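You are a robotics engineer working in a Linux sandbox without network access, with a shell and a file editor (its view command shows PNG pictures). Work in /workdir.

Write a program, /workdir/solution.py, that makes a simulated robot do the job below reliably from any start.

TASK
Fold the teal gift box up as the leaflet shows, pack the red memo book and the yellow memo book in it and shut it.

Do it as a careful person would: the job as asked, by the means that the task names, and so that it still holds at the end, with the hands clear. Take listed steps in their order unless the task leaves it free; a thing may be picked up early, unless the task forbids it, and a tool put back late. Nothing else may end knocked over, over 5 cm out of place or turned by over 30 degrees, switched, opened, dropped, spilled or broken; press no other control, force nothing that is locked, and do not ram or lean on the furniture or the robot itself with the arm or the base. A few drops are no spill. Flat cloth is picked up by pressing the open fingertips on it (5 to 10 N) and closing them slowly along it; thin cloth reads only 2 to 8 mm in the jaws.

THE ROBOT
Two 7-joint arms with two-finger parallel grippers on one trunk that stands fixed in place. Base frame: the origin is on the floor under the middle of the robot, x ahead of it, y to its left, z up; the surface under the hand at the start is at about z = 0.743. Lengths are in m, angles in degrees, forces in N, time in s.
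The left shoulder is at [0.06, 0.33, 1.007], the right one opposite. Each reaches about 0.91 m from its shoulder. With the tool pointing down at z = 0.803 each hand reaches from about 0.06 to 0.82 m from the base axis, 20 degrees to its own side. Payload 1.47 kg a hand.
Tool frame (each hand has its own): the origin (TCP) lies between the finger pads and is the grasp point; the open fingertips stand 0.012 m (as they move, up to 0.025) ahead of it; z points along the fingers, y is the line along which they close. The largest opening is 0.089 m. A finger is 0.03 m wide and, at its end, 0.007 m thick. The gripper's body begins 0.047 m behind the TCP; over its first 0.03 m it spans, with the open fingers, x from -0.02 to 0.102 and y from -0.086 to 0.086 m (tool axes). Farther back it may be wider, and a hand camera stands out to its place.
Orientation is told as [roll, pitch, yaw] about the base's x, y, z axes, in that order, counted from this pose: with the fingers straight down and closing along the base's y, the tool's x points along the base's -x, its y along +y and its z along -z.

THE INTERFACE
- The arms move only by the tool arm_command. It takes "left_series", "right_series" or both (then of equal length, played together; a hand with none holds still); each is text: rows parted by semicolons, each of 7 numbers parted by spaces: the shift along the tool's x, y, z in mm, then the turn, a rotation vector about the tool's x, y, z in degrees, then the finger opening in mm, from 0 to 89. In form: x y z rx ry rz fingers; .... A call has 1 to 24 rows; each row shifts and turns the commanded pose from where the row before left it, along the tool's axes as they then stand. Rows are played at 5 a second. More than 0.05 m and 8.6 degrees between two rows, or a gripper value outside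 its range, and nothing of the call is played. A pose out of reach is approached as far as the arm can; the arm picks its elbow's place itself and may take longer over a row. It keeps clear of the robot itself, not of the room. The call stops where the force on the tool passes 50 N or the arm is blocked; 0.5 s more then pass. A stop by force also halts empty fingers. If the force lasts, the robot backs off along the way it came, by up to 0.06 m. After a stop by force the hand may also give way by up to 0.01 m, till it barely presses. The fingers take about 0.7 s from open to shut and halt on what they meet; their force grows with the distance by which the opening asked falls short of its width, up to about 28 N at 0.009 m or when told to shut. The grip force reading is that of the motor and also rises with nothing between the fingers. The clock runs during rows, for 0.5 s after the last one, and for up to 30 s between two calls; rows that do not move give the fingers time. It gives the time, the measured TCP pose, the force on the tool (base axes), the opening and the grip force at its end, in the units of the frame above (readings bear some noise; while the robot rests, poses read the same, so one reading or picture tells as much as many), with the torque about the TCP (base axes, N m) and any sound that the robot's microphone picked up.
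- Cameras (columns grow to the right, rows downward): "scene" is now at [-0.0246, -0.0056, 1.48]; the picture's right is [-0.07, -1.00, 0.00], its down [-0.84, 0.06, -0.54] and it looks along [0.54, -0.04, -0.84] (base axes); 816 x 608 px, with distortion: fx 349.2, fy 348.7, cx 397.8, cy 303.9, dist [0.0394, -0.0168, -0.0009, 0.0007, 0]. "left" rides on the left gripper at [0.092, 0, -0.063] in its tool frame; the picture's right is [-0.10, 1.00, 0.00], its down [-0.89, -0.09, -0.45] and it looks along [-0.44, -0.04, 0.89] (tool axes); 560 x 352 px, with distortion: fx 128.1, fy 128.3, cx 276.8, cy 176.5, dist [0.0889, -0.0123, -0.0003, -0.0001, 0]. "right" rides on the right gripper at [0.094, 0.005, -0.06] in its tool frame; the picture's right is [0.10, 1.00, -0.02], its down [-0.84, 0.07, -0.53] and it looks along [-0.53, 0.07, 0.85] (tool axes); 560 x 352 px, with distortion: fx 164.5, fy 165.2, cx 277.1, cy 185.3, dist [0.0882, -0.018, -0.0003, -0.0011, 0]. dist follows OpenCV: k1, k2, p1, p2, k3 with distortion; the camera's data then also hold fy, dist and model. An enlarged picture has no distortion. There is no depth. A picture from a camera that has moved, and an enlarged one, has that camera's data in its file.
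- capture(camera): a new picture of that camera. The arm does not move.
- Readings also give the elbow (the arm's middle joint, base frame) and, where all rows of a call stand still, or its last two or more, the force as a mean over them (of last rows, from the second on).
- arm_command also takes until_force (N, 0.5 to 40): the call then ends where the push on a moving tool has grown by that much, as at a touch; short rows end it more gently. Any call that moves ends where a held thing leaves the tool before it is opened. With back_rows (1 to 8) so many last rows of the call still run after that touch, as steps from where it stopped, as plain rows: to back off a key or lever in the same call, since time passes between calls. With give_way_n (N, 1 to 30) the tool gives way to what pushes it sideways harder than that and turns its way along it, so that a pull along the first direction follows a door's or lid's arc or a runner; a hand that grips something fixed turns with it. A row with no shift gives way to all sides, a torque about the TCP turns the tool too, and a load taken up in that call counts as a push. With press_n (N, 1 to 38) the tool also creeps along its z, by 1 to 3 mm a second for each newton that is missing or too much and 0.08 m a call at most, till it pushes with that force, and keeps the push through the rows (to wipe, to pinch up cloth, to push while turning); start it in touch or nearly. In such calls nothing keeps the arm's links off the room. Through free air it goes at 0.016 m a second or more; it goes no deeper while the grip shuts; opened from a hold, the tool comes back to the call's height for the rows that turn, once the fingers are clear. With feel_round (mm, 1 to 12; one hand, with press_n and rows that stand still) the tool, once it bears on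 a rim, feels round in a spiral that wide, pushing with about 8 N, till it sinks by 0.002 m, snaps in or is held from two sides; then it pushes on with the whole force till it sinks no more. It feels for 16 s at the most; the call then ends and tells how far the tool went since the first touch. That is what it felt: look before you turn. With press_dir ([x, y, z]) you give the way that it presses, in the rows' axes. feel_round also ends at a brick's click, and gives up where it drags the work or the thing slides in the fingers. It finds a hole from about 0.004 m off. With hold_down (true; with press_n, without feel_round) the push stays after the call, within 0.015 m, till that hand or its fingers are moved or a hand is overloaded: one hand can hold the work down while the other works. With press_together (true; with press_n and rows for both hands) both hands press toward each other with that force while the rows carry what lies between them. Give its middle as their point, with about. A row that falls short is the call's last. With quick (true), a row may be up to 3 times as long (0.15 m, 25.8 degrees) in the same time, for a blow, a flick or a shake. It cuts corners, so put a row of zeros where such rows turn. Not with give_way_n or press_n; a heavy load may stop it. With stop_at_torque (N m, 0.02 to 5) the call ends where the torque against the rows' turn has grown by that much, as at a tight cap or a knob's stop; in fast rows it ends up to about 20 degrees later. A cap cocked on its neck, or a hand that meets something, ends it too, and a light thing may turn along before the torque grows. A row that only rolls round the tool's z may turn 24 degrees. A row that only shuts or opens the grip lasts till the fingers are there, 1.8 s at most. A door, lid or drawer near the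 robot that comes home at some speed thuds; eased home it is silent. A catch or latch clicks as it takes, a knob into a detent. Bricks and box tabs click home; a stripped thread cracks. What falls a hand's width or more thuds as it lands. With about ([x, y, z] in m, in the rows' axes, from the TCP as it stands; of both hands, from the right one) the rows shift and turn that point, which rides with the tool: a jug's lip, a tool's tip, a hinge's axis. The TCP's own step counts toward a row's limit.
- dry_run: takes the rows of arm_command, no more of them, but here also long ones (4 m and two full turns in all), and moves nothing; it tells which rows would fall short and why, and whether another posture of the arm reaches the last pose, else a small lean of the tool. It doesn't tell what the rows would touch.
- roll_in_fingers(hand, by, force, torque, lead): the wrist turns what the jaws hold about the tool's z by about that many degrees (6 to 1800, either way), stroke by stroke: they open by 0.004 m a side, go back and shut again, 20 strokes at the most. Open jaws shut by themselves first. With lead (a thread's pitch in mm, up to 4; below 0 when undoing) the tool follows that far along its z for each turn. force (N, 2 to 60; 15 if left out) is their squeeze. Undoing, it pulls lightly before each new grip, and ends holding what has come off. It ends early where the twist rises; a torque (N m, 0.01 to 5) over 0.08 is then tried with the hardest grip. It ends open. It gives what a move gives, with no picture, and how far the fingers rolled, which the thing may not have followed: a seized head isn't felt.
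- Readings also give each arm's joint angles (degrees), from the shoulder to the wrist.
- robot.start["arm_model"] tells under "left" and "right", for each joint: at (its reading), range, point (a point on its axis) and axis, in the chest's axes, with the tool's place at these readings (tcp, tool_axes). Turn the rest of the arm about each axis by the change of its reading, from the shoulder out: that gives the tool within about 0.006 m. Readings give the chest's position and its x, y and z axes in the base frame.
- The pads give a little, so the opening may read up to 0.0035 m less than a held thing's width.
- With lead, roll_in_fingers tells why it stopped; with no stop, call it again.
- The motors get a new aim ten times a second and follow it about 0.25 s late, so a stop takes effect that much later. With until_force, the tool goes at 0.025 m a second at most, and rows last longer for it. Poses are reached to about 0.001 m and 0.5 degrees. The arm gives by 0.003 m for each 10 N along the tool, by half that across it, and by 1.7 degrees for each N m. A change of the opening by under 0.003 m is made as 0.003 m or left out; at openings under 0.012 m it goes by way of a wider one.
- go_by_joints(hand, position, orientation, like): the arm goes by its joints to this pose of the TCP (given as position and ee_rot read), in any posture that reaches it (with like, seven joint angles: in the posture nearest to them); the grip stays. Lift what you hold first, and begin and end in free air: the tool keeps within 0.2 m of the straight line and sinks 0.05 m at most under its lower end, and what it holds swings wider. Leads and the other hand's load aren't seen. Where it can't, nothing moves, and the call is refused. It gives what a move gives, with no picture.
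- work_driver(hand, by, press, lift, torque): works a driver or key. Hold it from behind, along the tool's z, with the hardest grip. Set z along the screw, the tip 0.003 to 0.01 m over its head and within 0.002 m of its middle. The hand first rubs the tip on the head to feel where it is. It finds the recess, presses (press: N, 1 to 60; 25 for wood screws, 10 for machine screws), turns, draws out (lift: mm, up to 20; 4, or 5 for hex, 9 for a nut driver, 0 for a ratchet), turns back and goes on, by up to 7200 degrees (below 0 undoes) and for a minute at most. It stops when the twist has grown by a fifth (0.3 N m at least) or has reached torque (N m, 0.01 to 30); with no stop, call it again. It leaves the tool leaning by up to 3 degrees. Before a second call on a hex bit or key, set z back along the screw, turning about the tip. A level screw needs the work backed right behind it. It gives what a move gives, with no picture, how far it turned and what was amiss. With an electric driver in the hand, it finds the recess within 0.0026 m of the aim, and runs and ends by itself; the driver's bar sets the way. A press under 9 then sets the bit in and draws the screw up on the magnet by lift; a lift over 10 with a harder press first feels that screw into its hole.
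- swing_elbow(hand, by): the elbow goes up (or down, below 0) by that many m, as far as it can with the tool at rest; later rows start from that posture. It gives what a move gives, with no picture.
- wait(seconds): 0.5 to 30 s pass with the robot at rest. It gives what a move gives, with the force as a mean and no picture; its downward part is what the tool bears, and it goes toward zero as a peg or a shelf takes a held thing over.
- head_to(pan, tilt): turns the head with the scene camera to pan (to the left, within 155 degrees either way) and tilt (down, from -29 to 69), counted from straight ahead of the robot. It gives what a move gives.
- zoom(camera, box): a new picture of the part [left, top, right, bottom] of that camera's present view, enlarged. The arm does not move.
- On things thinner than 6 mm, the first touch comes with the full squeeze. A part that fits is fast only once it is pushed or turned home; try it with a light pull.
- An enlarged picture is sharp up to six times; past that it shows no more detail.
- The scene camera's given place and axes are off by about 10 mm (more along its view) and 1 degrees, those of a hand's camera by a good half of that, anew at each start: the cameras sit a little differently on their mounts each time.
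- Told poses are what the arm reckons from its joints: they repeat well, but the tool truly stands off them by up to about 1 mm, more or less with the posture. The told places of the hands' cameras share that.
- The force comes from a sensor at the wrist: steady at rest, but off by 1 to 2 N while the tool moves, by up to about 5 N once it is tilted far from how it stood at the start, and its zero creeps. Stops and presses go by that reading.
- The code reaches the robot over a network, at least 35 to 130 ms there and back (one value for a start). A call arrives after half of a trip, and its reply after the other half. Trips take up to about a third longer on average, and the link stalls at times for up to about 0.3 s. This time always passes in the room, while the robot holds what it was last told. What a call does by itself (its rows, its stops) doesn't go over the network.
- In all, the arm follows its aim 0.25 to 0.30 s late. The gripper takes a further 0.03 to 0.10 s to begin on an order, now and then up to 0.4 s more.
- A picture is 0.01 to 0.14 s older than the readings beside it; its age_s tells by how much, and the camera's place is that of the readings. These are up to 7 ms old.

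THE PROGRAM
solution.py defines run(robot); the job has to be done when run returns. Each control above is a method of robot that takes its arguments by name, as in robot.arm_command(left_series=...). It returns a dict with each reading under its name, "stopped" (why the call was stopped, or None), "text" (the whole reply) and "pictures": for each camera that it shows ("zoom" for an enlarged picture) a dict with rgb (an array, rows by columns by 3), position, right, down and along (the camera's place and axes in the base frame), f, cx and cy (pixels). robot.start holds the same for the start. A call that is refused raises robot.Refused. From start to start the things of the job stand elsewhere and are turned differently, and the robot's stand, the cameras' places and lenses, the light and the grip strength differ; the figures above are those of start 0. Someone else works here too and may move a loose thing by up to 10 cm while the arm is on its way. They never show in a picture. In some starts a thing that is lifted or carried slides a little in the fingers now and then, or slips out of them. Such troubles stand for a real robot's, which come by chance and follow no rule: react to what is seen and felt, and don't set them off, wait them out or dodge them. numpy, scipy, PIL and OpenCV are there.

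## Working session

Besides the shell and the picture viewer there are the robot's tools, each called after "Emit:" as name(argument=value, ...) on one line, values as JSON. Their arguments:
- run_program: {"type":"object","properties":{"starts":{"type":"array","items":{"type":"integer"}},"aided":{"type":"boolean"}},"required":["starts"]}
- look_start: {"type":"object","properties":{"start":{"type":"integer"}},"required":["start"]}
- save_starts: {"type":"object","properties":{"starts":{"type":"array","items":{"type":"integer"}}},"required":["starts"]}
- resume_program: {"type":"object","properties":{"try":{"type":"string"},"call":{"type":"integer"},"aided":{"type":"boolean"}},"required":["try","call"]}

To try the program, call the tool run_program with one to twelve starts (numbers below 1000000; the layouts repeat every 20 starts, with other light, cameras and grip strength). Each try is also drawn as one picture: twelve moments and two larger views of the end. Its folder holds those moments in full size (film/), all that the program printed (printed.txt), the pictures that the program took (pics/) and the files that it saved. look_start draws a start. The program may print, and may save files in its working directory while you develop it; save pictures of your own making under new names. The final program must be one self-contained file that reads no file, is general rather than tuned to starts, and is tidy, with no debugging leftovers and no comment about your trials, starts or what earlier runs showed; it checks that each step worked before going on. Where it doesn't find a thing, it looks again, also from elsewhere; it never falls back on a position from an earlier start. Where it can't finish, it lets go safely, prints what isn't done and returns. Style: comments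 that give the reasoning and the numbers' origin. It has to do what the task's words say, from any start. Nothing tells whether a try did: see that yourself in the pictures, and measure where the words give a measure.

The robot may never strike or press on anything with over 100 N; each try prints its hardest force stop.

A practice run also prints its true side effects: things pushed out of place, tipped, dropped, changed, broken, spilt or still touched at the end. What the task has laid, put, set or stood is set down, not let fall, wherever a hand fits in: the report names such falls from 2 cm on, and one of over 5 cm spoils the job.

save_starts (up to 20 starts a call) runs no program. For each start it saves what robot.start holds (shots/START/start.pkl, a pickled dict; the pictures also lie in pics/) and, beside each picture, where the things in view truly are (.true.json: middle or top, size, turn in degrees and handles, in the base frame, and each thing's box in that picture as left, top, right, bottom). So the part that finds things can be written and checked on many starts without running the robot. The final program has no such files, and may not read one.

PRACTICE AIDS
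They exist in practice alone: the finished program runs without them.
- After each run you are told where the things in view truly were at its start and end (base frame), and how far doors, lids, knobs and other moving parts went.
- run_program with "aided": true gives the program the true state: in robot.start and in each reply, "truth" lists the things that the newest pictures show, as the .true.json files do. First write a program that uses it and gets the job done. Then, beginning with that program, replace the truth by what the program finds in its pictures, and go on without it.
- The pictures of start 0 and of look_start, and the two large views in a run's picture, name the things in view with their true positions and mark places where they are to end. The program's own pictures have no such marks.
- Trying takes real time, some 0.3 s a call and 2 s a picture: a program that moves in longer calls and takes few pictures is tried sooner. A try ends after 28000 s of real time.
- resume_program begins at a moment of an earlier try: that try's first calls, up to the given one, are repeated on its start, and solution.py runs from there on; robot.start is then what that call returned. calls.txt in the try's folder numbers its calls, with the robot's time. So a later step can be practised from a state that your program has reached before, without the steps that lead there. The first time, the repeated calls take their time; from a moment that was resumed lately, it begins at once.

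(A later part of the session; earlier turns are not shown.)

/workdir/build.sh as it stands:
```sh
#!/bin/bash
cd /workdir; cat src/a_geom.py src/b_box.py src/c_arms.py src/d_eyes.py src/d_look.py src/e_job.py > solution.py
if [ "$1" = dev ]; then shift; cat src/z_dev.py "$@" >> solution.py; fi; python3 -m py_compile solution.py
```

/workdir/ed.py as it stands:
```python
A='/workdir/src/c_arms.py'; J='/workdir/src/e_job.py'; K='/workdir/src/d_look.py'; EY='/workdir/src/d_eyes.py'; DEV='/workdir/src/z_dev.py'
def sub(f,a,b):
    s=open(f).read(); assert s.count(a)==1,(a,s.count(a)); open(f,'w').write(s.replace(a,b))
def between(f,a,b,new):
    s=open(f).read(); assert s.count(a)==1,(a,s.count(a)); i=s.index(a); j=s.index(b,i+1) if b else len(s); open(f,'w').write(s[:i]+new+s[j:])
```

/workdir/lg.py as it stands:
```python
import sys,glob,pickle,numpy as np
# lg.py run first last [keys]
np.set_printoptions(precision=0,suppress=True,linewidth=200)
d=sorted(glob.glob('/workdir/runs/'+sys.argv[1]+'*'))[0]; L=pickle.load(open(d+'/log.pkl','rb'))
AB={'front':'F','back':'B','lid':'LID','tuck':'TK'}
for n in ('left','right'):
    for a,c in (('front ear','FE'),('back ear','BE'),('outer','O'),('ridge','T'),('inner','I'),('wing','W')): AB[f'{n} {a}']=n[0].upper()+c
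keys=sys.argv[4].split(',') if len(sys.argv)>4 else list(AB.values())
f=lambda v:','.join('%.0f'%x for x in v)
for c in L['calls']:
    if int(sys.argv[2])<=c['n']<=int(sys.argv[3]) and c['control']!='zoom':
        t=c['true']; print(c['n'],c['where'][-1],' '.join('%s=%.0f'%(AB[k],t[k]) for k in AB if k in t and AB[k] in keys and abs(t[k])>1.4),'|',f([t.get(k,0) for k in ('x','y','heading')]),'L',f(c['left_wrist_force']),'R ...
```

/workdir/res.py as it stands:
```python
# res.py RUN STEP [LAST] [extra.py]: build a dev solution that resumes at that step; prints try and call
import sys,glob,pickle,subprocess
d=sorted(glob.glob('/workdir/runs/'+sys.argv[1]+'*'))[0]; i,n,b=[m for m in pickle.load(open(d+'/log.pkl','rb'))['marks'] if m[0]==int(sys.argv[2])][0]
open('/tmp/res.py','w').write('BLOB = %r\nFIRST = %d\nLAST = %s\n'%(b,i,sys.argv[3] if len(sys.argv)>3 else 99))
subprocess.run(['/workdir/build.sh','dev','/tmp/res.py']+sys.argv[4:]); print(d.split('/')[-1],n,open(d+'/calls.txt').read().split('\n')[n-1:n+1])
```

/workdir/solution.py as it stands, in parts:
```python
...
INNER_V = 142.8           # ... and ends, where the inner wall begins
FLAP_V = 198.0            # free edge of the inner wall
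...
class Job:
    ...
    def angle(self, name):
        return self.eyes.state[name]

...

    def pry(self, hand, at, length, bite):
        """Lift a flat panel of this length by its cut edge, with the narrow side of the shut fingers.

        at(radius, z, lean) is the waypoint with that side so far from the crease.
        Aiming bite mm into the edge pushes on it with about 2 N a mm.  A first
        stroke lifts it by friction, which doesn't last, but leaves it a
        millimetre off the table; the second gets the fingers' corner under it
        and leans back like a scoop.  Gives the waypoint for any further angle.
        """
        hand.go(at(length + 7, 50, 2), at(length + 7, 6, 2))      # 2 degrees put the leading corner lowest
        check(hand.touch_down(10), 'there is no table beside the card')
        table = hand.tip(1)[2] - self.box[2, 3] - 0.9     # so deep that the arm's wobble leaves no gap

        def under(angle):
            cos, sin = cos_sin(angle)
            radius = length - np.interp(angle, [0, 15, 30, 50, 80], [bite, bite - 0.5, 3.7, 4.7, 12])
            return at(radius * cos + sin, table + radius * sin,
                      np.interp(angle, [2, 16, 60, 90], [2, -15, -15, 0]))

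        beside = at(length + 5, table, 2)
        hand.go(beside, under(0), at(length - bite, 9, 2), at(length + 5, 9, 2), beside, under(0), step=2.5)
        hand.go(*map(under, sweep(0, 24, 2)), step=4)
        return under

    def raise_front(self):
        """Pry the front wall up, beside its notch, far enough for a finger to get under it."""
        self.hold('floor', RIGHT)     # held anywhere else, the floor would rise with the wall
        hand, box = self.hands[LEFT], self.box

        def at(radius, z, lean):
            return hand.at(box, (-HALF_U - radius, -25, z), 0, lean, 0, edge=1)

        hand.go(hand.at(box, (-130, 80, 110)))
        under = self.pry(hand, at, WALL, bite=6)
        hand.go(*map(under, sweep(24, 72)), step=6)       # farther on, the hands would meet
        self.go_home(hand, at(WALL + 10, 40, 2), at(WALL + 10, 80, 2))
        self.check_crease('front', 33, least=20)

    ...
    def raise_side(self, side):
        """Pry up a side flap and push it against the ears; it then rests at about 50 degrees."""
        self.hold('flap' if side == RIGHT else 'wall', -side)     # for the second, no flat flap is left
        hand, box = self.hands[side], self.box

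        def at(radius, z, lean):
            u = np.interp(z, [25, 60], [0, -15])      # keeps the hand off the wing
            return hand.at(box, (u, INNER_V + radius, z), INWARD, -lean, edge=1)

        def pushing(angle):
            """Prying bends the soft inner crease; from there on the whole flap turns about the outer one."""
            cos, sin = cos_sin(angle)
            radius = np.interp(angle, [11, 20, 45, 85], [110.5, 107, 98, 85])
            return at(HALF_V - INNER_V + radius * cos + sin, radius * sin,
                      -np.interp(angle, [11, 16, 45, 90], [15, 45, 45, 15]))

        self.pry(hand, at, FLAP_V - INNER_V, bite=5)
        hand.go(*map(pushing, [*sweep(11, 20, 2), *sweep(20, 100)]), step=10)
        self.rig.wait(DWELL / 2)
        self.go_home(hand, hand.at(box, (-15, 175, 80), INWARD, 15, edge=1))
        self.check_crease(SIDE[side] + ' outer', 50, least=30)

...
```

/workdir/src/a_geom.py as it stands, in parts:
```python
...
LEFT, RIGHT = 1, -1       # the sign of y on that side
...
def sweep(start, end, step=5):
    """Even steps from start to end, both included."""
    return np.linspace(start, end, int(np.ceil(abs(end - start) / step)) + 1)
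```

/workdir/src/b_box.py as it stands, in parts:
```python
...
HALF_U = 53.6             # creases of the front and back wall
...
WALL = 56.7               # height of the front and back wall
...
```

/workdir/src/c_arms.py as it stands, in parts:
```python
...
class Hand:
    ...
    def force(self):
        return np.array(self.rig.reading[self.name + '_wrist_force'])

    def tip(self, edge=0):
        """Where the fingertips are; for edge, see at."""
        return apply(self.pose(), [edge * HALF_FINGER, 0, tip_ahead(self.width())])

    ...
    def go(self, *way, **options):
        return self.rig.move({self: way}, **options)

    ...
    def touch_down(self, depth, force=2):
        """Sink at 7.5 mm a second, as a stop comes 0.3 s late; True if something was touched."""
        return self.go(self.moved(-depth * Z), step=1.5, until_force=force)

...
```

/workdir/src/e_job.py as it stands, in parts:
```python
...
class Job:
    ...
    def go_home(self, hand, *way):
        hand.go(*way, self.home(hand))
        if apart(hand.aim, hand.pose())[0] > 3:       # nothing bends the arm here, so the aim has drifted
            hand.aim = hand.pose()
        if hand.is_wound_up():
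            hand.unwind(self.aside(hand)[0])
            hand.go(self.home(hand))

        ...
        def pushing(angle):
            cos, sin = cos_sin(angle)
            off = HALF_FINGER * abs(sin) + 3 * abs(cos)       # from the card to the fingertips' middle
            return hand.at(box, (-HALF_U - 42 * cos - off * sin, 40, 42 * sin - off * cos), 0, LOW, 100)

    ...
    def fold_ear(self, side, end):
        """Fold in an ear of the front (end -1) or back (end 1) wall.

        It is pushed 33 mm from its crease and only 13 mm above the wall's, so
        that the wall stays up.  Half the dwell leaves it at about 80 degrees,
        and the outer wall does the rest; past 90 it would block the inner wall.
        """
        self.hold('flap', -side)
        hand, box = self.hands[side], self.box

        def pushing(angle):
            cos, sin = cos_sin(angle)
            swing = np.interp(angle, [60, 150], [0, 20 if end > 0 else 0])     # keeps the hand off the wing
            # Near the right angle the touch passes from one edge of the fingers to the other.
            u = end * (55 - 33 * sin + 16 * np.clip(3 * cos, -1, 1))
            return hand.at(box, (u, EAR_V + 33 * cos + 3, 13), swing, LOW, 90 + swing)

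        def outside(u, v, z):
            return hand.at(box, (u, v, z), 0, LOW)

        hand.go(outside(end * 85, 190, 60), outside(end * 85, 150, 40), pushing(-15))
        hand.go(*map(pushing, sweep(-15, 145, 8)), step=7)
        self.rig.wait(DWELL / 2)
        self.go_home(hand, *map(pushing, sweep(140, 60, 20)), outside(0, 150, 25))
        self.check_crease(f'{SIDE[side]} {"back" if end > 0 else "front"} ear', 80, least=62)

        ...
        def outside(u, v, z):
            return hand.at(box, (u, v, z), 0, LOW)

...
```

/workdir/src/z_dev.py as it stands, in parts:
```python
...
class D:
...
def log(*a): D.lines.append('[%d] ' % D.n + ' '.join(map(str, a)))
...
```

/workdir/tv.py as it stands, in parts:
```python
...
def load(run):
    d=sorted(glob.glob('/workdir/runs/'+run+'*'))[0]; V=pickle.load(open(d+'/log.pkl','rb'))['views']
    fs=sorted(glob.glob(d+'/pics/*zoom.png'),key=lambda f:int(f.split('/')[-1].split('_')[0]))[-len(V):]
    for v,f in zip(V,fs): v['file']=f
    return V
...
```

```bash
cd /workdir && python3 - <<'EOF'
from tv import *
L=pickle.load(open('runs/085_start12349/log.pkl','rb'))['calls']
for c in L:
    if 43<=c['n']<=46 or (c['n']<66 and 'pry' in c['where'][-1]):
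        print(c['n'],c['where'][-1],np.array(c['left_position'])*1000,c['left_wrist_force'],c['right_wrist_force'],np.round(c['left_joint angles']),c['left_gripper_width'])
c=L[44]; print(c['stopped']); print(c['args']['left_series'])
EOF
python3 lg.py 085_start219914 62 88 F,B,RO,RI,RT,LID
```

```text
43 pry:1145 [263.1  99.1 776.4] [-0.2, -0.1, -0.2] [4.8, 1.5, 33.0] [-25. -21.  80. 158.  42.  34.  18.] 0.0
44 pry:1146 [263.8  99.6 771.2] [-0.2, 0.0, -0.2] [4.6, 1.2, 33.6] [-28. -19.  83. 158.  42.  32.  18.] 0.0
45 pry:1156 [266.1  99.3 771.4] [-0.1, 0.0, -0.4] [0.0, -0.7, 2.3] [-29. -19.  84. 158.  40.  32.  19.] 0.0
46 back_out:922 [270.5  98.6 881.7] [-0.1, 0.0, -0.3] [0.7, -0.3, 2.9] [-10. -39.  55. 152.  37.  61.  18.] 0.0
59 pry:1145 [263.1  99.7 776.8] [0.1, -0.2, -0.4] [5.4, 2.5, 32.8] [-24. -19.  78. 158.  39.  34.  20.] 0.0
60 pry:1146 [262.8  99.9 771.5] [-0.2, -0.1, -0.3] [5.7, 2.7, 32.3] [-26. -17.  81. 159.  38.  32.  21.] 0.0
61 pry:1156 [271.9 100.4 771.3] [-12.1, 2.0, 11.3] [6.2, 3.0, 31.9] [-30. -16.  83. 158.  36.  31.  21.] 0.0
62 pry:1156 [272.1 100.4 771.3] [-17.0, 2.9, 14.1] [6.2, 3.0, 31.8] [-31. -16.  84. 157.  35.  31.  21.] 0.0
63 pry:1157 [269.2 100.7 784.7] [-13.0, 1.3, 1.3] [6.4, 2.8, 32.0] [ -4. -20.  68. 168.  22.  15.  42.] 0.0
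stopped in row 22 (left hand): the force on the tool passed its limit at 50 N (the readings are from after the stop); the commanded pose is now the measured one
1.2 0.2 0.4 0.0 0.1 -0.0 0.0; 1.2 0.2 0.4 0.1 0.0 -0.1 0.0; 2.2 0.0 -0.0 -0.0 0.0 0.0 0.0; 2.2 0.0 -0.1 -0.0 0.0 0.0 0.0; 2.2 0.0 -0.1 -0.0 0.0 0.0 0.0; 2.2 0.0 -0.1 -0.0 0.0 0.0 0.0; 2.2 0.0 -0.0 -0.0 0.0 0.0 0.0; -0.1 0.0 -2.5 -0.0 0.0 0.0 0.0; -0.1 0.0 -2.5 -0.0 0.0 0.0 0.0; -0.0 0.0 -2.5 -0.0 0.0 0.0 0.0; -0.1 0.0 -2.5 -0.0 0.0 0.0 0.0; -2.2 0.0 0.1 -0.0 0.0 0.0 0.0; -2.2 0.0 0.0 -0.0 0.0 0.0 0.0; -2.2 0.0 0.1 -0.0 0.0 0.0 0.0; -2.2 0.0 0.1 -0.0 0.0 0.0 0.0; -2.2 0.0 0.1 -0.0 0.0 0.0 0.0; 0.1 0.0 2.5 -0.0 0.0 0.0 0.0; 0.0 0.0 2.5 -0.0 0.0 0.0 0.0; 0.1 0.0 2.4 -0.0 0.0 0.0 0.0; 0.1 0.0 2.5 -0.0 0.0 0.0 0.0; 2.2 0.0 -0.0 -0.0 0.0 0.0 0.0; 2.2 0.0 -0.1 -0.0 0.0 0.0 0.0; 2.2 0.0 -0.1 -0.0 0.0 0.0 0.0; 2.2 0.0 -0.1 -0.0 0.0 0.0 0.0
62 hold:957 F=89 B=67 | 396,184,4 L 0,0,0 R 0,2,-2   
63 hold:959 F=89 B=67 | 396,184,4 L 0,-0,0 R 0,2,-1   row 7 (right hand): the force on the tool changed
64 hold:960 F=89 B=67 | 396,184,4 L 2,0,-0 R -6,-5,37   
65 hold:960 F=89 B=67 | 396,184,4 L 1,-0,0 R -2,5,34   
67 go_home:898 F=51 B=67 | 396,184,4 L -1,-1,0 R -3,4,36   
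68 go_home:898 F=51 B=67 | 396,184,4 L -1,-1,0 R -3,4,36   
70 crease_front:1238 F=57 | 396,184,4 L -3,2,3 R -4,4,37   
71 crease_front:1239 F=144 B=67 | 396,184,4 L -6,0,4 R -3,4,37   
72 crease_front:1240 F=145 B=67 | 396,184,4 L -4,-1,2 R -3,4,36   
73 go_home:898 F=86 B=67 | 396,184,4 L -0,-0,0 R -4,4,36   
75 fold_ear:1264 F=86 | 396,184,4 L -0,-0,0 R -3,4,36   
76 fold_ear:1265 F=86 B=67 | 396,184,4 L 0,-0,0 R -3,4,36   
77 fold_ear:1265 F=82 B=67 | 396,184,4 L 0,-0,1 R -4,4,37   
78 fold_ear:1266 F=82 B=67 | 396,184,4 L -0,-0,0 R -4,4,36   
79 go_home:898 F=81 B=67 | 396,184,4 L -0,-0,0 R -3,4,36   
81 fold_ear:1264 B=67 | 395,182,4 L 4,18,8 R -4,2,37   
82 fold_ear:1265 F=78 B=74 RO=-21 RT=4 RI=11 | 395,180,4 L -0,0,1 R -4,2,37   
83 fold_ear:1265 F=78 B=73 RO=-21 RT=4 RI=11 | 395,180,4 L -0,-0,1 R -4,2,36   
84 fold_ear:1266 F=78 B=73 RO=-21 RT=4 RI=11 | 395,180,4 L -1,-0,1 R -4,2,37   
85 go_home:898 F=76 B=72 RO=-20 RT=4 RI=11 | 395,180,4 L -0,-1,-0 R -4,2,36   
```

```bash
cd /workdir && grep -h STOP runs/07[3-9]*/log.txt runs/08*/log.txt 2>/dev/null | cut -c1-130; cat runs/081*/printed.txt | cut -c1-300; python3 - <<'EOF'
from tv import *
import collections
# sideways force on the pushing hand at the end of each step's calls, over all logged whole runs
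S=collections.defaultdict(list)
for d in sorted(glob.glob('runs/085*')):
    L=pickle.load(open(d+'/log.pkl','rb'))['calls']; seen=collections.Counter()
    for c in L:
        if c['control'] not in('arm_command','wait'): continue
        k=tuple(c['where']); 
        S[k].append((d[14:],c['n'],np.linalg.norm(c['left_wrist_force'][:2]),np.linalg.norm(c['right_wrist_force'][:2])))
for k,v in S.items():
    m=np.array([max(x[2:]) for x in v]); i=m.argmax()
    if m.max()>np.percentile(m,75)+4: print(k,len(v),'median %.0f p75 %.0f max %.0f'%(np.median(m),np.percentile(m,75),m.max()),v[i][:2],np.sort(m)[-5:].round())
print([ (d[14:],round([c['true']['back'] for c in pickle.load(open(d+'/log.pkl','rb'))['calls'] if 'crease_front' in c['where'][-1] and 'back' in c['true']][-1])) for d in sorted(glob.glob('runs/085*'))])
EOF
```

```text
[35] STOP ['raise_front:962', 'pry:950'] stopped in row 3 (left hand): the force on the tool passed its limit at 50 N (the reading
[58] STOP ['crease_back:1208', 'hold:956'] stopped in row 4 (right hand): the arm was blocked; the commanded pose is now the measu
[89] STOP ['crease_back:1208', 'hold:956'] stopped in row 4 (right hand): the arm was blocked; the commanded pose is now the measu
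[113] STOP ['crease_back:1208', 'hold:956'] stopped in row 4 (right hand): the arm was blocked; the commanded pose is now the meas
[45] STOP ['raise_front:1169', 'pry:1156'] stopped in row 22 (left hand): the force on the tool passed its limit at 50 N (the read
stopped in row 23 (left hand): the force on the tool passed its limit at 50 N (the readings are from after the stop); the commanded pose is now the measured one {'left_position': [0.2962, 0.0831, 0.7679], 'left_wrist_force': [-0.2, 0.0, 0.1], 'left_gripper_width': 0.0, 'left_finger_force': 20.8, 'ri
[]
('drag:1090', 'pull_free:1125') 4 median 9 p75 12 max 16 ('12349', 24) [ 8.  8. 11. 16.]
('attempt:1654', 'raise_front:1170') 12 median 6 p75 7 max 16 ('650311', 46) [ 7.  7.  7.  9. 16.]
('crease_back:1223', 'go_home:898') 24 median 3 p75 4 max 8 ('77724', 68) [4. 5. 5. 7. 8.]
('attempt:1654', 'crease_front:1238') 12 median 3 p75 4 max 9 ('77724', 71) [3. 4. 4. 6. 9.]
('crease_front:1241', 'go_home:898') 12 median 3 p75 4 max 8 ('77724', 74) [4. 4. 4. 6. 8.]
('attempt:1654', 'fold_ear:1264') 49 median 3 p75 4 max 18 ('219914', 81) [ 6.  8.  8. 10. 18.]
('attempt:1654', 'fold_ear:1265') 98 median 3 p75 4 max 8 ('77724', 84) [5. 8. 8. 8. 8.]
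('attempt:1654', 'fold_ear:1266') 49 median 3 p75 4 max 8 ('77724', 79) [5. 5. 6. 8. 8.]
('fold_ear:1267', 'go_home:898') 49 median 3 p75 4 max 8 ('77724', 80) [5. 5. 5. 7. 8.]
[('12349', 67), ('137042', 68), ('219914', 67), ('308558', 68), ('481201', 68), ('560005', 68), ('650311', 68), ('704419', 67), ('77724', 68), ('843215', 68), ('900011', 68), ('995307', 67)]
```

```bash
cd /workdir && python3 - <<'EOF'
from ed import *
sub(J,'''        hand.go(outside(end * 85, 190, 60), outside(end * 85, 150, 40), pushing(-15))
        hand.go(*map(pushing, sweep(-15, 145, 8)), step=7)
''','''        u, start = (92, -25) if end > 0 else (-85, -15)       # the back wall leans out by over 20 degrees
        hand.go(outside(u, 190, 60), outside(u, 150, 38), pushing(start))
        hand.go(*map(pushing, sweep(-15, 145, 8)), step=7)
''')
EOF
cat > /tmp/x.py <<'EOF'
def EXTRA(job):
    hand, box = job.hands[LEFT], job.box; rng=np.random.default_rng(0)
    def at(radius, z, v=-25): return hand.at(box, (-HALF_U - radius, v, z), 0, 2, 0, edge=1)
    L=WALL+12
    hand.go(hand.at(box, (-130, 80, 110)), at(L + 7, 50), at(L + 7, 6)); hand.touch_down(10)
    t0 = hand.tip(1)[2] - box[2, 3] - 0.9; hand.go(at(L+5,9))
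    R={}
    for i in range(28):
        v=-25+rng.uniform(-6,6); d=rng.uniform(-.6,.1)
        for kind in ('old','slowland','slowboth','deep','fast'):
            t=t0+d-(0.8 if kind=='deep' else 0)
            way=[at(L+5,9,v)]
            if kind.startswith('slow'): way+=[at(L+5,t+2,v),at(L+5,t+1,v),at(L+5,t,v)]
            way+=[at(L+5,t,v)]
            if kind=='slowboth': way+=[at(L+4,t,v),at(L+3,t,v),at(L+1.5,t,v)]
            way+=[at(L-4,t,v)]
            try:
                hand.go(*way,step=4 if kind=='fast' else 2.5); R.setdefault(kind,[]).append('%.0f'%hand.force()[2])
            except Trouble as e: R.setdefault(kind,[]).append('STOP'+str(e).split('row ')[1][:2])
            hand.go(at(L+5,9,v),step=8)
    D.lines[:]=[k+' '+' '.join(v) for k,v in R.items()]
    job.go_home(hand, at(L+10,80))
EOF
python3 res.py 085_start12349 2 1 /tmp/x.py
```

```text
085_start12349 36 ['36 63.5 s zoom', '37 68.6 s arm_command']
```

Emit:
resume_program(try="085_start12349", call=36, aided=true)

```text
start 12349: the program ran to its end; ended at 598 s after 284 calls; force stops 24, the hardest at 59 N; side effects: none; picture: runs/086_start12349/film.png
truly, at the start (base frame, m): teal gift box middle [0.334, 0.043, 0.747], turned -64.0 degrees; red memo book middle [0.399, -0.222, 0.765], turned 66.0 degrees; teal gift box inside top [0.337, 0.045, 0.748], turned -64.0 degrees; yellow memo book middle [0.489, -0.316, 0.764], turned -19.0 degrees; teal gift box back wall middle [0.407, 0.08, 0.747], turned to -0.1 degrees (shut 90.0, open 0.0); teal gift box lid middle [0.48, 0.115, 0.747], turned to 0.0 degrees (shut 90.0, open 0.0); teal gift box right lid wing middle [0.523, 0.032, 0.747], turned to -0.0 degrees (shut 90.0, open 0.0); teal gift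 box right back ear middle [0.451, -0.013, 0.747], turned to -0.0 degrees (shut 90.0, open 0.0); teal gift box tuck flap middle [0.549, 0.149, 0.747], turned to 0.0 degrees (shut 90.0, open 0.0); teal gift box left lid wing middle [0.44, 0.2, 0.747], turned to 0.0 degrees (shut 90.0, open 0.0); teal gift box left back ear middle [0.361, 0.17, 0.747], turned to -0.0 degrees (shut 90.0, open 0.0); teal gift box right outer wall middle [0.382, -0.055, 0.747], turned to 0.0 degrees (shut 90.0, open 0.0); stock board middle [0.429, -0.273, 0.752], turned -136.0 degrees; teal gift box right wall top middle [0.396, -0.083, 0.747], turned to -0.0 degrees (shut 90.0, open 0.0); teal gift box right inner wall middle [0.409, -0.11, 0.747], turned to -0.0 degrees (shut 90.0, open 0.0); teal gift box left outer wall middle [0.285, 0.142, 0.747], turned to -0.0 degrees (shut 90.0, open 0.0)
truly, at the end (base frame, m): teal gift box middle [0.395, 0.125, 0.747], turned -89.0 degrees; red memo book middle [0.401, -0.221, 0.763], turned 66.0 degrees; teal gift box inside top [0.399, 0.125, 0.748], turned -89.0 degrees; yellow memo book middle [0.49, -0.316, 0.763], turned -20.0 degrees; teal gift box left inner wall middle [0.393, 0.296, 0.747], turned to 0.2 degrees (shut 90.0, open 0.0); teal gift box right inner wall middle [0.397, -0.045, 0.747], turned to 0.1 degrees (shut 90.0, open 0.0); stock board middle [0.43, -0.273, 0.751], turned -136.0 degrees; teal gift box left wall top middle [0.393, 0.266, 0.747], turned to -0.1 degrees (shut 90.0, open 0.0); teal gift box right wall top middle [0.397, -0.015, 0.747], turned to -0.0 degrees (shut 90.0, open 0.0); teal gift box left outer wall middle [0.393, 0.235, 0.747], turned to -0.0 degrees (shut 90.0, open 0.0); teal gift box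 right outer wall middle [0.396, 0.016, 0.747], turned to -0.0 degrees (shut 90.0, open 0.0); teal gift box right front ear middle [0.316, 0.023, 0.747], turned to 0.0 degrees (shut 90.0, open 0.0); teal gift box left back ear middle [0.474, 0.228, 0.747], turned to 0.0 degrees (shut 90.0, open 0.0); teal gift box left front ear middle [0.313, 0.226, 0.747], turned to 0.0 degrees (shut 90.0, open 0.0); teal gift box right back ear middle [0.477, 0.025, 0.747], turned to 0.0 degrees (shut 90.0, open 0.0); teal gift box left lid wing middle [0.558, 0.221, 0.747], turned to 0.0 degrees (shut 90.0, open 0.0)
truly, parts that move: teal gift box back wall turns from 90 (shut) to 0 (open) degrees: -0.1 at the start, -0.1 to -0 on the way, -0 at the end; teal gift box lid turns from 90 (shut) to 0 (open) degrees: 0 at the start, 0 to 0 on the way, -0 at the end; teal gift box right lid wing turns from 90 (shut) to 0 (open) degrees: -0 at the start, -0 to -0 on the way, 0 at the end; teal gift box right back ear turns from 90 (shut) to 0 (open) degrees: -0 at the start, -0 to -0 on the way, 0 at the end; teal gift box tuck flap turns from 90 (shut) to 0 (open) degrees: 0 at the start, 0 to 0 on the way, 0 at the end; teal gift box left lid wing turns from 90 (shut) to 0 (open) degrees: 0 at the start, 0 to 0 on the way, 0 at the end; teal gift box left back ear turns from 90 (shut) to 0 (open) degrees: -0 at the start, -0 to -0 on the way, 0 at the end; teal gift box right outer wall turns from 90 (shut) to 0 (open) degrees: 0 at the start, 0 to 0.1 on the way, -0 at the end
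[320] END  | 395 125 1.0
```

```bash
cd /workdir && cat runs/086_start12349/log.txt | cut -c1-220
```

```text
old 5 4 4 4 5 6 12 5 7 9 STOP11 5 5 6 6 5 6 6 5 6 6 6 16 6 5 5 9 STOP12
slowland 5 10 4 5 4 5 12 STOP12 12 4 6 7 7 5 4 7 5 6 6 STOP12 8 5 5 5 8 STOP12 STOP12 7
slowboth 7 STOP14 5 5 4 6 12 5 7 5 7 5 8 5 7 7 7 5 6 8 6 6 7 5 5 6 10 6
deep STOP10 9 4 STOP9  STOP10 STOP10 11 12 13 13 14 10 STOP9  11 STOP10 9 STOP10 11 STOP9  STOP10 STOP8  STOP10 13 STOP10 10 12 STOP9  STOP9 
fast 4 5 3 5 5 11 11 6 6 6 5 6 7 6 5 STOP6  7 4 4 6 6 6 4 6 5 6 STOP6  STOP7 
[320] END  | 395 125 1.0
```

```bash
cd /workdir; python3 - <<'EOF'
from tv import *
rng=np.random.default_rng(0); P=[(rng.uniform(-6,6),rng.uniform(-.6,.1)) for i in range(28)]
R={l.split()[0]:l.split()[1:] for l in open('runs/086_start12349/log.txt') if l[0]!='['}
for i in np.argsort([-p[1] for p in P]): print('%.2f v%+.0f'%(0.9-P[i][1],P[i][0]),*[R[k][i].ljust(6) for k in R])
# vertical force at the end of the two strokes, in the whole runs
for d in sorted(glob.glob('runs/085*')):
    L=pickle.load(open(d+'/log.pkl','rb'))['calls']; o=[]
    for i,c in enumerate(L):
        if c['where'][-1]=='pry:1146':
            h='left' if 'left_series' in c['args'] else 'right'
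            o.append('%s touch %.1f/%.1fN end %.1f %s'%(h[0],c[h+'_position'][2]*1e3%10,c[h+'_wrist_force'][2],L[i+1][h+'_position'][2]*1e3%10,np.round(L[i+1][h+'_wrist_force']).astype(int)))
    print(d[14:].ljust(6),' | '.join(o))
EOF
```

```text
0.81 v+6 6      5      5      11     6     
0.85 v+1 5      4      4      STOP10 5     
0.86 v+4 4      4      5      4      3     
0.88 v-1 16     5      7      13     4     
0.88 v-0 5      6      6      STOP9  4     
0.92 v-5 5      8      5      10     5     
0.99 v+1 4      5      5      STOP9  5     
0.99 v-4 6      5      7      STOP10 7     
1.04 v+2 6      4      7      STOP10 5     
1.05 v+2 5      7      5      10     6     
1.06 v-3 6      5      5      STOP10 6     
1.12 v+4 7      12     7      13     6     
1.20 v-2 9      4      5      13     6     
1.23 v+2 5      7      7      9      STOP6 
1.23 v+1 5      7      8      STOP9  7     
1.25 v+5 6      STOP12 8      STOP10 6     
1.26 v+1 6      5      6      STOP10 6     
1.27 v+1 6      8      6      STOP8  6     
1.28 v+0 6      6      5      11     4     
1.31 v+2 5      5      7      STOP10 4     
1.33 v+3 5      STOP12 6      12     6     
1.38 v+3 5      STOP12 5      12     6     
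1.39 v-2 STOP12 7      6      STOP9  STOP7 
1.41 v-6 STOP11 6      7      14     5     
1.46 v+5 9      STOP12 10     STOP9  STOP6 
1.48 v+4 12     12     12     11     11    
1.49 v-6 4      10     STOP14 9      5     
1.50 v+4 6      5      6      STOP10 11    
12349  l touch 1.2/-0.2N end 1.4 [0 0 0] | l touch 1.5/-0.3N end 1.3 [-12   2  11] | r touch 1.0/0.1N end 1.0 [ -1 -10   6] | l touch 1.4/0.2N end 1.3 [0 9 2]
137042 l touch 3.2/0.0N end 3.4 [-1  0  4] | r touch 3.7/0.3N end 3.9 [-2 -8  6] | l touch 3.3/0.0N end 3.3 [1 8 1]
219914 l touch 6.8/-0.1N end 7.0 [-16   0  11] | r touch 6.6/-0.2N end 6.4 [ 0 -3  3] | l touch 6.7/-0.1N end 6.9 [ 2 10  0]
308558 l touch 9.7/0.1N end 9.8 [-9  1  6] | r touch 9.0/0.0N end 9.0 [-4 -8  6] | l touch 9.6/-0.1N end 9.9 [1 5 1]
481201 l touch 1.6/0.0N end 1.5 [-3  0  5] | r touch 2.4/-0.2N end 2.3 [ -3 -10   7] | l touch 1.5/0.3N end 1.7 [1 7 3]
560005 l touch 0.1/0.1N end 9.8 [-2  0  3] | r touch 9.8/0.1N end 0.1 [-1 -9  6] | l touch 9.9/0.7N end 9.9 [1 7 3]
650311 l touch 0.9/-0.2N end 0.8 [-2 -1  2] | r touch 0.7/0.6N end 0.6 [-2 -9  6] | l touch 1.1/0.2N end 1.1 [0 6 2]
704419 l touch 0.2/0.2N end 0.1 [-8 -1  7] | r touch 0.1/0.1N end 9.7 [-3 -9  6] | l touch 0.0/1.0N end 0.0 [1 5 1]
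77724  l touch 1.3/0.2N end 1.5 [-8 -5  6] | r touch 0.7/-0.1N end 0.8 [ -2 -11   8] | l touch 1.4/0.4N end 1.5 [0 6 1]
843215 l touch 1.3/0.0N end 1.1 [-10  -2   8] | r touch 1.4/0.1N end 1.4 [-1 -8  4] | l touch 1.0/0.0N end 1.3 [0 7 2]
900011 l touch 1.0/-0.2N end 1.0 [-4 -1  3] | r touch 0.7/0.1N end 0.7 [ -4 -11   7] | l touch 1.1/0.3N end 1.2 [0 6 1]
995307 l touch 1.7/0.2N end 1.6 [-4  1  5] | r touch 1.9/0.0N end 2.1 [ -2 -10   6] | l touch 1.7/0.6N end 1.7 [1 6 2]
```

```bash
cd /workdir && python3 - <<'EOF'
from ed import *
sub(J,'def pry(self, hand, at, length, bite):','def pry(self, hand, at, length, bite, deep):')
sub(J,'''        and leans back like a scoop.  Gives the waypoint for any further angle.
''','''        and leans back like a scoop.  The tip aims deep mm into the table, so that
        the arm's wobble of 0.5 mm leaves no gap; from 1.2 mm on it would jolt
        as it slides.  Gives the waypoint for any further angle.
''')
sub(J,"table = hand.tip(1)[2] - self.box[2, 3] - 0.9     # so deep that the arm's wobble leaves no gap","table = hand.tip(1)[2] - self.box[2, 3] - deep")
sub(J,"under = self.pry(hand, at, WALL, bite=6)","under = self.pry(hand, at, WALL, bite=6, deep=0.6)        # pushing forward bends the arm down as well")
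sub(J,"self.pry(hand, at, FLAP_V - INNER_V, bite=5)","self.pry(hand, at, FLAP_V - INNER_V, bite=5, deep=0.9)")
EOF
./build.sh && awk 'length>112{print FILENAME": "FNR": "length}' solution.py; diff solution.py solution_080.py | grep -c '^[<>]'; grep -n "truth\|pickle\|open(" solution.py; timeout 550 python3 mc.py 20 | tail -5; cp solution.py solution_087.py; rm -rf src_bak087; cp -r src src_bak087
```

```text
27
0:218-618 1:188-635 2:223-648 3:243-625 4:183-690 5:238-617 6:254-610 7:207-563 8:194-613 9:227-563 10:241-691 11:194-614 12:253-589 13:191-685 14:211-606 15:258-694 16:228-584 17:210-584 18:351-694 19:314-696 
 0 20 Counter()
```

Emit:
run_program(starts=[264580,91723,408866,733128,15590,622472,877013,349236,506797,188354,961049,45671])

```text
start 264580: the program ran to its end; ended at 726 s after 265 calls; force stops 0; side effects: none; picture: runs/087_start264580/film.png
truly, at the start (base frame, m): teal gift box middle [0.419, 0.203, 0.744], turned -116.0 degrees; red memo book middle [0.577, -0.137, 0.761], turned 35.0 degrees; teal gift box inside top [0.422, 0.202, 0.745], turned -116.0 degrees; yellow memo book middle [0.475, -0.228, 0.761], turned 73.0 degrees; teal gift box front wall middle [0.345, 0.239, 0.744], turned to 0.0 degrees (shut 90.0, open 0.0); teal gift box back wall middle [0.493, 0.168, 0.744], turned to -0.0 degrees (shut 90.0, open 0.0); teal gift box left outer wall middle [0.467, 0.302, 0.744], turned to -0.0 degrees (shut 90.0, open 0.0); teal gift box left front ear middle [0.391, 0.33, 0.744], turned to -0.0 degrees (shut 90.0, open 0.0); teal gift box right outer wall middle [0.371, 0.105, 0.744], turned to -0.0 degrees (shut 90.0, open 0.0); teal gift box right front ear middle [0.302, 0.147, 0.744],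 turned to -0.0 degrees (shut 90.0, open 0.0); teal gift box left wall top middle [0.48, 0.33, 0.744], turned to 0.0 degrees (shut 90.0, open 0.0); teal gift box left back ear middle [0.535, 0.26, 0.744], turned to 0.0 degrees (shut 90.0, open 0.0); teal gift box right back ear middle [0.446, 0.077, 0.744], turned to 0.0 degrees (shut 90.0, open 0.0); teal gift box right wall top middle [0.357, 0.077, 0.744], turned to 0.0 degrees (shut 90.0, open 0.0); teal gift box left inner wall middle [0.493, 0.357, 0.744], turned to 0.0 degrees (shut 90.0, open 0.0); teal gift box lid middle [0.565, 0.132, 0.744], turned to -0.0 degrees (shut 90.0, open 0.0)
truly, at the end (base frame, m): teal gift box middle [0.417, 0.109, 0.744], turned -87.0 degrees; red memo book middle [0.419, 0.109, 0.754], turned 92.0 degrees; teal gift box inside top [0.421, 0.109, 0.745], turned -87.0 degrees; yellow memo book middle [0.42, 0.11, 0.77], turned 92.0 degrees; stock board middle [0.521, -0.196, 0.748], turned 133.0 degrees; teal gift box right wall top middle [0.421, 0.03, 0.801], turned to 91.4 degrees (shut 90.0, open 0.0); teal gift box right outer wall middle [0.421, 0.028, 0.773], turned to 89.6 degrees (shut 90.0, open 0.0); teal gift box right inner wall middle [0.421, 0.033, 0.773], turned to 88.5 degrees (shut 90.0, open 0.0); teal gift box right front ear middle [0.39, 0.029, 0.772], turned to 89.5 degrees (shut 90.0, open 0.0); teal gift box right back ear middle [0.45, 0.032, 0.771], turned to 89.5 degrees (shut 90.0, open 0.0); teal gift box left wall top middle [0.414, 0.187, 0.801], turned to 93.1 degrees (shut 90.0, open 0.0); teal gift box right lid wing middle [0.42, 0.041, 0.779], turned to 102.4 degrees (shut 90.0, open 0.0); teal gift box left outer wall middle [0.414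, 0.19, 0.773], turned to 89.5 degrees (shut 90.0, open 0.0); teal gift box left front ear middle [0.383, 0.186, 0.772], turned to 89.5 degrees (shut 90.0, open 0.0); teal gift box left inner wall middle [0.414, 0.185, 0.773], turned to 86.1 degrees (shut 90.0, open 0.0); teal gift box left back ear middle [0.443, 0.189, 0.771], turned to 89.5 degrees (shut 90.0, open 0.0)
truly, parts that move: teal gift box front wall turns from 90 (shut) to 0 (open) degrees: 0 at the start, -58.1 to 146.1 on the way, 89.4 at the end; teal gift box back wall turns from 90 (shut) to 0 (open) degrees: -0 at the start, -0 to 142.3 on the way, 90.6 at the end; teal gift box left outer wall turns from 90 (shut) to 0 (open) degrees: -0 at the start, -2.1 to 93.5 on the way, 89.5 at the end; teal gift box left front ear turns from 90 (shut) to 0 (open) degrees: -0 at the start, -10.4 to 144.7 on the way, 89.5 at the end; teal gift box right outer wall turns from 90 (shut) to 0 (open) degrees: -0 at the start, -2.2 to 90.5 on the way, 89.6 at the end; teal gift box right front ear turns from 90 (shut) to 0 (open) degrees: -0 at the start, -10.4 to 142.9 on the way, 89.5 at the end; teal gift box left wall top turns from 90 (shut) to 0 (open) degrees: 0 at the start, -0.5 to 94.3 on the way, 93.1 at the end; teal gift box left back ear turns from 90 (shut) to 0 (open) degrees: 0 at the start, 0 to 137.4 on the way, 89.5 at the end

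start 91723: the program ran to its end; ended at 701 s after 267 calls; force stops 0; side effects: none; picture: runs/087_start91723/film.png
truly, at the start (base frame, m): teal gift box middle [0.475, 0.161, 0.732], turned -106.0 degrees; red memo book middle [0.613, -0.11, 0.747], turned -164.0 degrees; teal gift box inside top [0.479, 0.16, 0.733], turned -106.0 degrees; yellow memo book middle [0.483, -0.144, 0.747], turned -7.0 degrees; teal gift box front wall middle [0.396, 0.183, 0.732], turned to 0.0 degrees (shut 90.0, open 0.0); teal gift box left front ear middle [0.426, 0.281, 0.732], turned to -0.0 degrees (shut 90.0, open 0.0); teal gift box left outer wall middle [0.505, 0.266, 0.732], turned to -0.0 degrees (shut 90.0, open 0.0); teal gift box right front ear middle [0.369, 0.085, 0.732], turned to -0.0 degrees (shut 90.0, open 0.0); teal gift box right outer wall middle [0.444, 0.055, 0.732], turned to -0.0 degrees (shut 90.0, open 0.0); teal gift box left wall top middle [0.514, 0.295, 0.732], turned to 0.0 degrees (shut 90.0, open 0.0); teal gift box back wall middle [0.554, 0.138, 0.732], turned to -0.0 degrees (shut 90.0, open 0.0); teal gift box left back ear middle [0.58, 0.236, 0.732], turned to 0.0 degrees (shut 90.0, open 0.0); teal gift box right wall top middle [0.436, 0.026, 0.732], turned to 0.0 degrees (shut 90.0, open 0.0); teal gift box left inner wall middle [0.522, 0.325, 0.732], turned to 0.0 degrees (shut 90.0, open 0.0); teal gift box right back ear middle [0.524, 0.04, 0.732], turned to 0.0 degrees (shut 90.0, open 0.0); stock board middle [0.543, -0.136, 0.735], turned -71.0 degrees
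truly, at the end (base frame, m): teal gift box middle [0.427, 0.128, 0.732], turned -94.0 degrees; red memo book middle [0.429, 0.129, 0.741], turned -94.0 degrees; teal gift box inside top [0.431, 0.128, 0.733], turned -94.0 degrees; yellow memo book middle [0.428, 0.129, 0.756], turned 86.0 degrees; stock board middle [0.543, -0.136, 0.735], turned -71.0 degrees; teal gift box right wall top middle [0.421, 0.05, 0.789], turned to 91.6 degrees (shut 90.0, open 0.0); teal gift box right outer wall middle [0.421, 0.048, 0.761], turned to 89.6 degrees (shut 90.0, open 0.0); teal gift box right front ear middle [0.391, 0.052, 0.759], turned to 89.5 degrees (shut 90.0, open 0.0); teal gift box right inner wall middle [0.421, 0.052, 0.761], turned to 88.3 degrees (shut 90.0, open 0.0); teal gift box right back ear middle [0.451, 0.048, 0.759], turned to 89.5 degrees (shut 90.0, open 0.0); teal gift box right lid wing middle [0.422, 0.061, 0.766], turned to 102.4 degrees (shut 90.0, open 0.0); teal gift box left wall top middle [0.432, 0.207, 0.789], turned to 89.9 degrees (shut 90.0, open 0.0); teal gift box left outer wall middle [0.432, 0.209, 0.761], turned to 89.5 degrees (shut 90.0, open 0.0); teal gift box left front ear middle [0.402, 0.209, 0.759], turned to 89.5 degrees (shut 90.0, open 0.0); teal gift box left inner wall middle [0.432, 0.204, 0.761], turned to 89.4 degrees (shut 90.0, open 0.0); teal gift box left back ear middle [0.462, 0.205, 0.759], turned to 89.5 degrees (shut 90.0, open 0.0)
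truly, parts that move: teal gift box front wall turns from 90 (shut) to 0 (open) degrees: 0 at the start, -58 to 146.5 on the way, 89.4 at the end; teal gift box left front ear turns from 90 (shut) to 0 (open) degrees: -0 at the start, -11.6 to 141.7 on the way, 89.5 at the end; teal gift box left outer wall turns from 90 (shut) to 0 (open) degrees: -0 at the start, -2.1 to 93 on the way, 89.5 at the end; teal gift box right front ear turns from 90 (shut) to 0 (open) degrees: -0 at the start, -12.1 to 145.2 on the way, 89.5 at the end; teal gift box right outer wall turns from 90 (shut) to 0 (open) degrees: -0 at the start, -2.2 to 90.8 on the way, 89.6 at the end; teal gift box left wall top turns from 90 (shut) to 0 (open) degrees: 0 at the start, -0.4 to 90.9 on the way, 89.9 at the end; teal gift box back wall turns from 90 (shut) to 0 (open) degrees: -0 at the start, -0 to 142.4 on the way, 90.8 at the end; teal gift box left back ear turns from 90 (shut) to 0 (open) degrees: 0 at the start, 0 to 138.9 on the way, 89.5 at the end

start 408866: the program ran to its end; ended at 694 s after 264 calls; force stops 0; side effects: none; picture: runs/087_start408866/film.png
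truly, at the start (base frame, m): teal gift box middle [0.433, 0.199, 0.747], turned -86.0 degrees; red memo book middle [0.479, -0.238, 0.763], turned 101.0 degrees; teal gift box inside top [0.437, 0.199, 0.748], turned -86.0 degrees; yellow memo book middle [0.382, -0.175, 0.763], turned -91.0 degrees; stock board middle [0.427, -0.209, 0.751], turned -126.0 degrees; teal gift box right inner wall middle [0.444, 0.028, 0.747], turned to 0.0 degrees (shut 90.0, open 0.0); teal gift box front wall middle [0.351, 0.193, 0.747], turned to 0.0 degrees (shut 90.0, open 0.0); teal gift box right wall top middle [0.442, 0.059, 0.747], turned to 0.0 degrees (shut 90.0, open 0.0); teal gift box right front ear middle [0.359, 0.092, 0.747], turned to -0.0 degrees (shut 90.0, open 0.0); teal gift box right outer wall middle [0.44, 0.089, 0.747], turned to -0.0 degrees (shut 90.0, open 0.0); teal gift box left front ear middle [0.346, 0.295, 0.747], turned to -0.0 degrees (shut 90.0, open 0.0); teal gift box left outer wall middle [0.425, 0.308, 0.747], turned to -0.0 degrees (shut 90.0, open 0.0); teal gift box back wall middle [0.515, 0.204, 0.747], turned to -0.0 degrees (shut 90.0, open 0.0); teal gift box right back ear middle [0.52, 0.102, 0.747], turned to 0.0 degrees (shut 90.0, open 0.0); teal gift box left wall top middle [0.423, 0.339, 0.747], turned to 0.0 degrees (shut 90.0, open 0.0); teal gift box left back ear middle [0.506, 0.306, 0.747], turned to 0.0 degrees (shut 90.0, open 0.0)
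truly, at the end (base frame, m): teal gift box middle [0.428, 0.108, 0.747], turned -92.0 degrees; red memo book middle [0.43, 0.108, 0.756], turned -92.0 degrees; teal gift box inside top [0.432, 0.108, 0.748], turned -92.0 degrees; yellow memo book middle [0.43, 0.109, 0.772], turned -92.0 degrees; stock board middle [0.427, -0.209, 0.751], turned -126.0 degrees; teal gift box right wall top middle [0.426, 0.029, 0.804], turned to 91.1 degrees (shut 90.0, open 0.0); teal gift box right outer wall middle [0.426, 0.027, 0.776], turned to 89.6 degrees (shut 90.0, open 0.0); teal gift box right inner wall middle [0.426, 0.032, 0.776], turned to 88.9 degrees (shut 90.0, open 0.0); teal gift box right front ear middle [0.395, 0.03, 0.775], turned to 89.5 degrees (shut 90.0, open 0.0); teal gift box right back ear middle [0.455, 0.029, 0.774], turned to 89.5 degrees (shut 90.0, open 0.0); teal gift box right lid wing middle [0.426, 0.04, 0.782], turned to 102.4 degrees (shut 90.0, open 0.0); teal gift box left wall top middle [0.43, 0.187, 0.804], turned to 89.9 degrees (shut 90.0, open 0.0); teal gift box left outer wall middle [0.43, 0.189, 0.776], turned to 89.5 degrees (shut 90.0, open 0.0); teal gift box left front ear middle [0.4, 0.187, 0.775], turned to 89.5 degrees (shut 90.0, open 0.0); teal gift box left inner wall middle [0.43, 0.184, 0.776], turned to 89.4 degrees (shut 90.0, open 0.0); teal gift box left back ear middle [0.46, 0.186, 0.774], turned to 89.5 degrees (shut 90.0, open 0.0)
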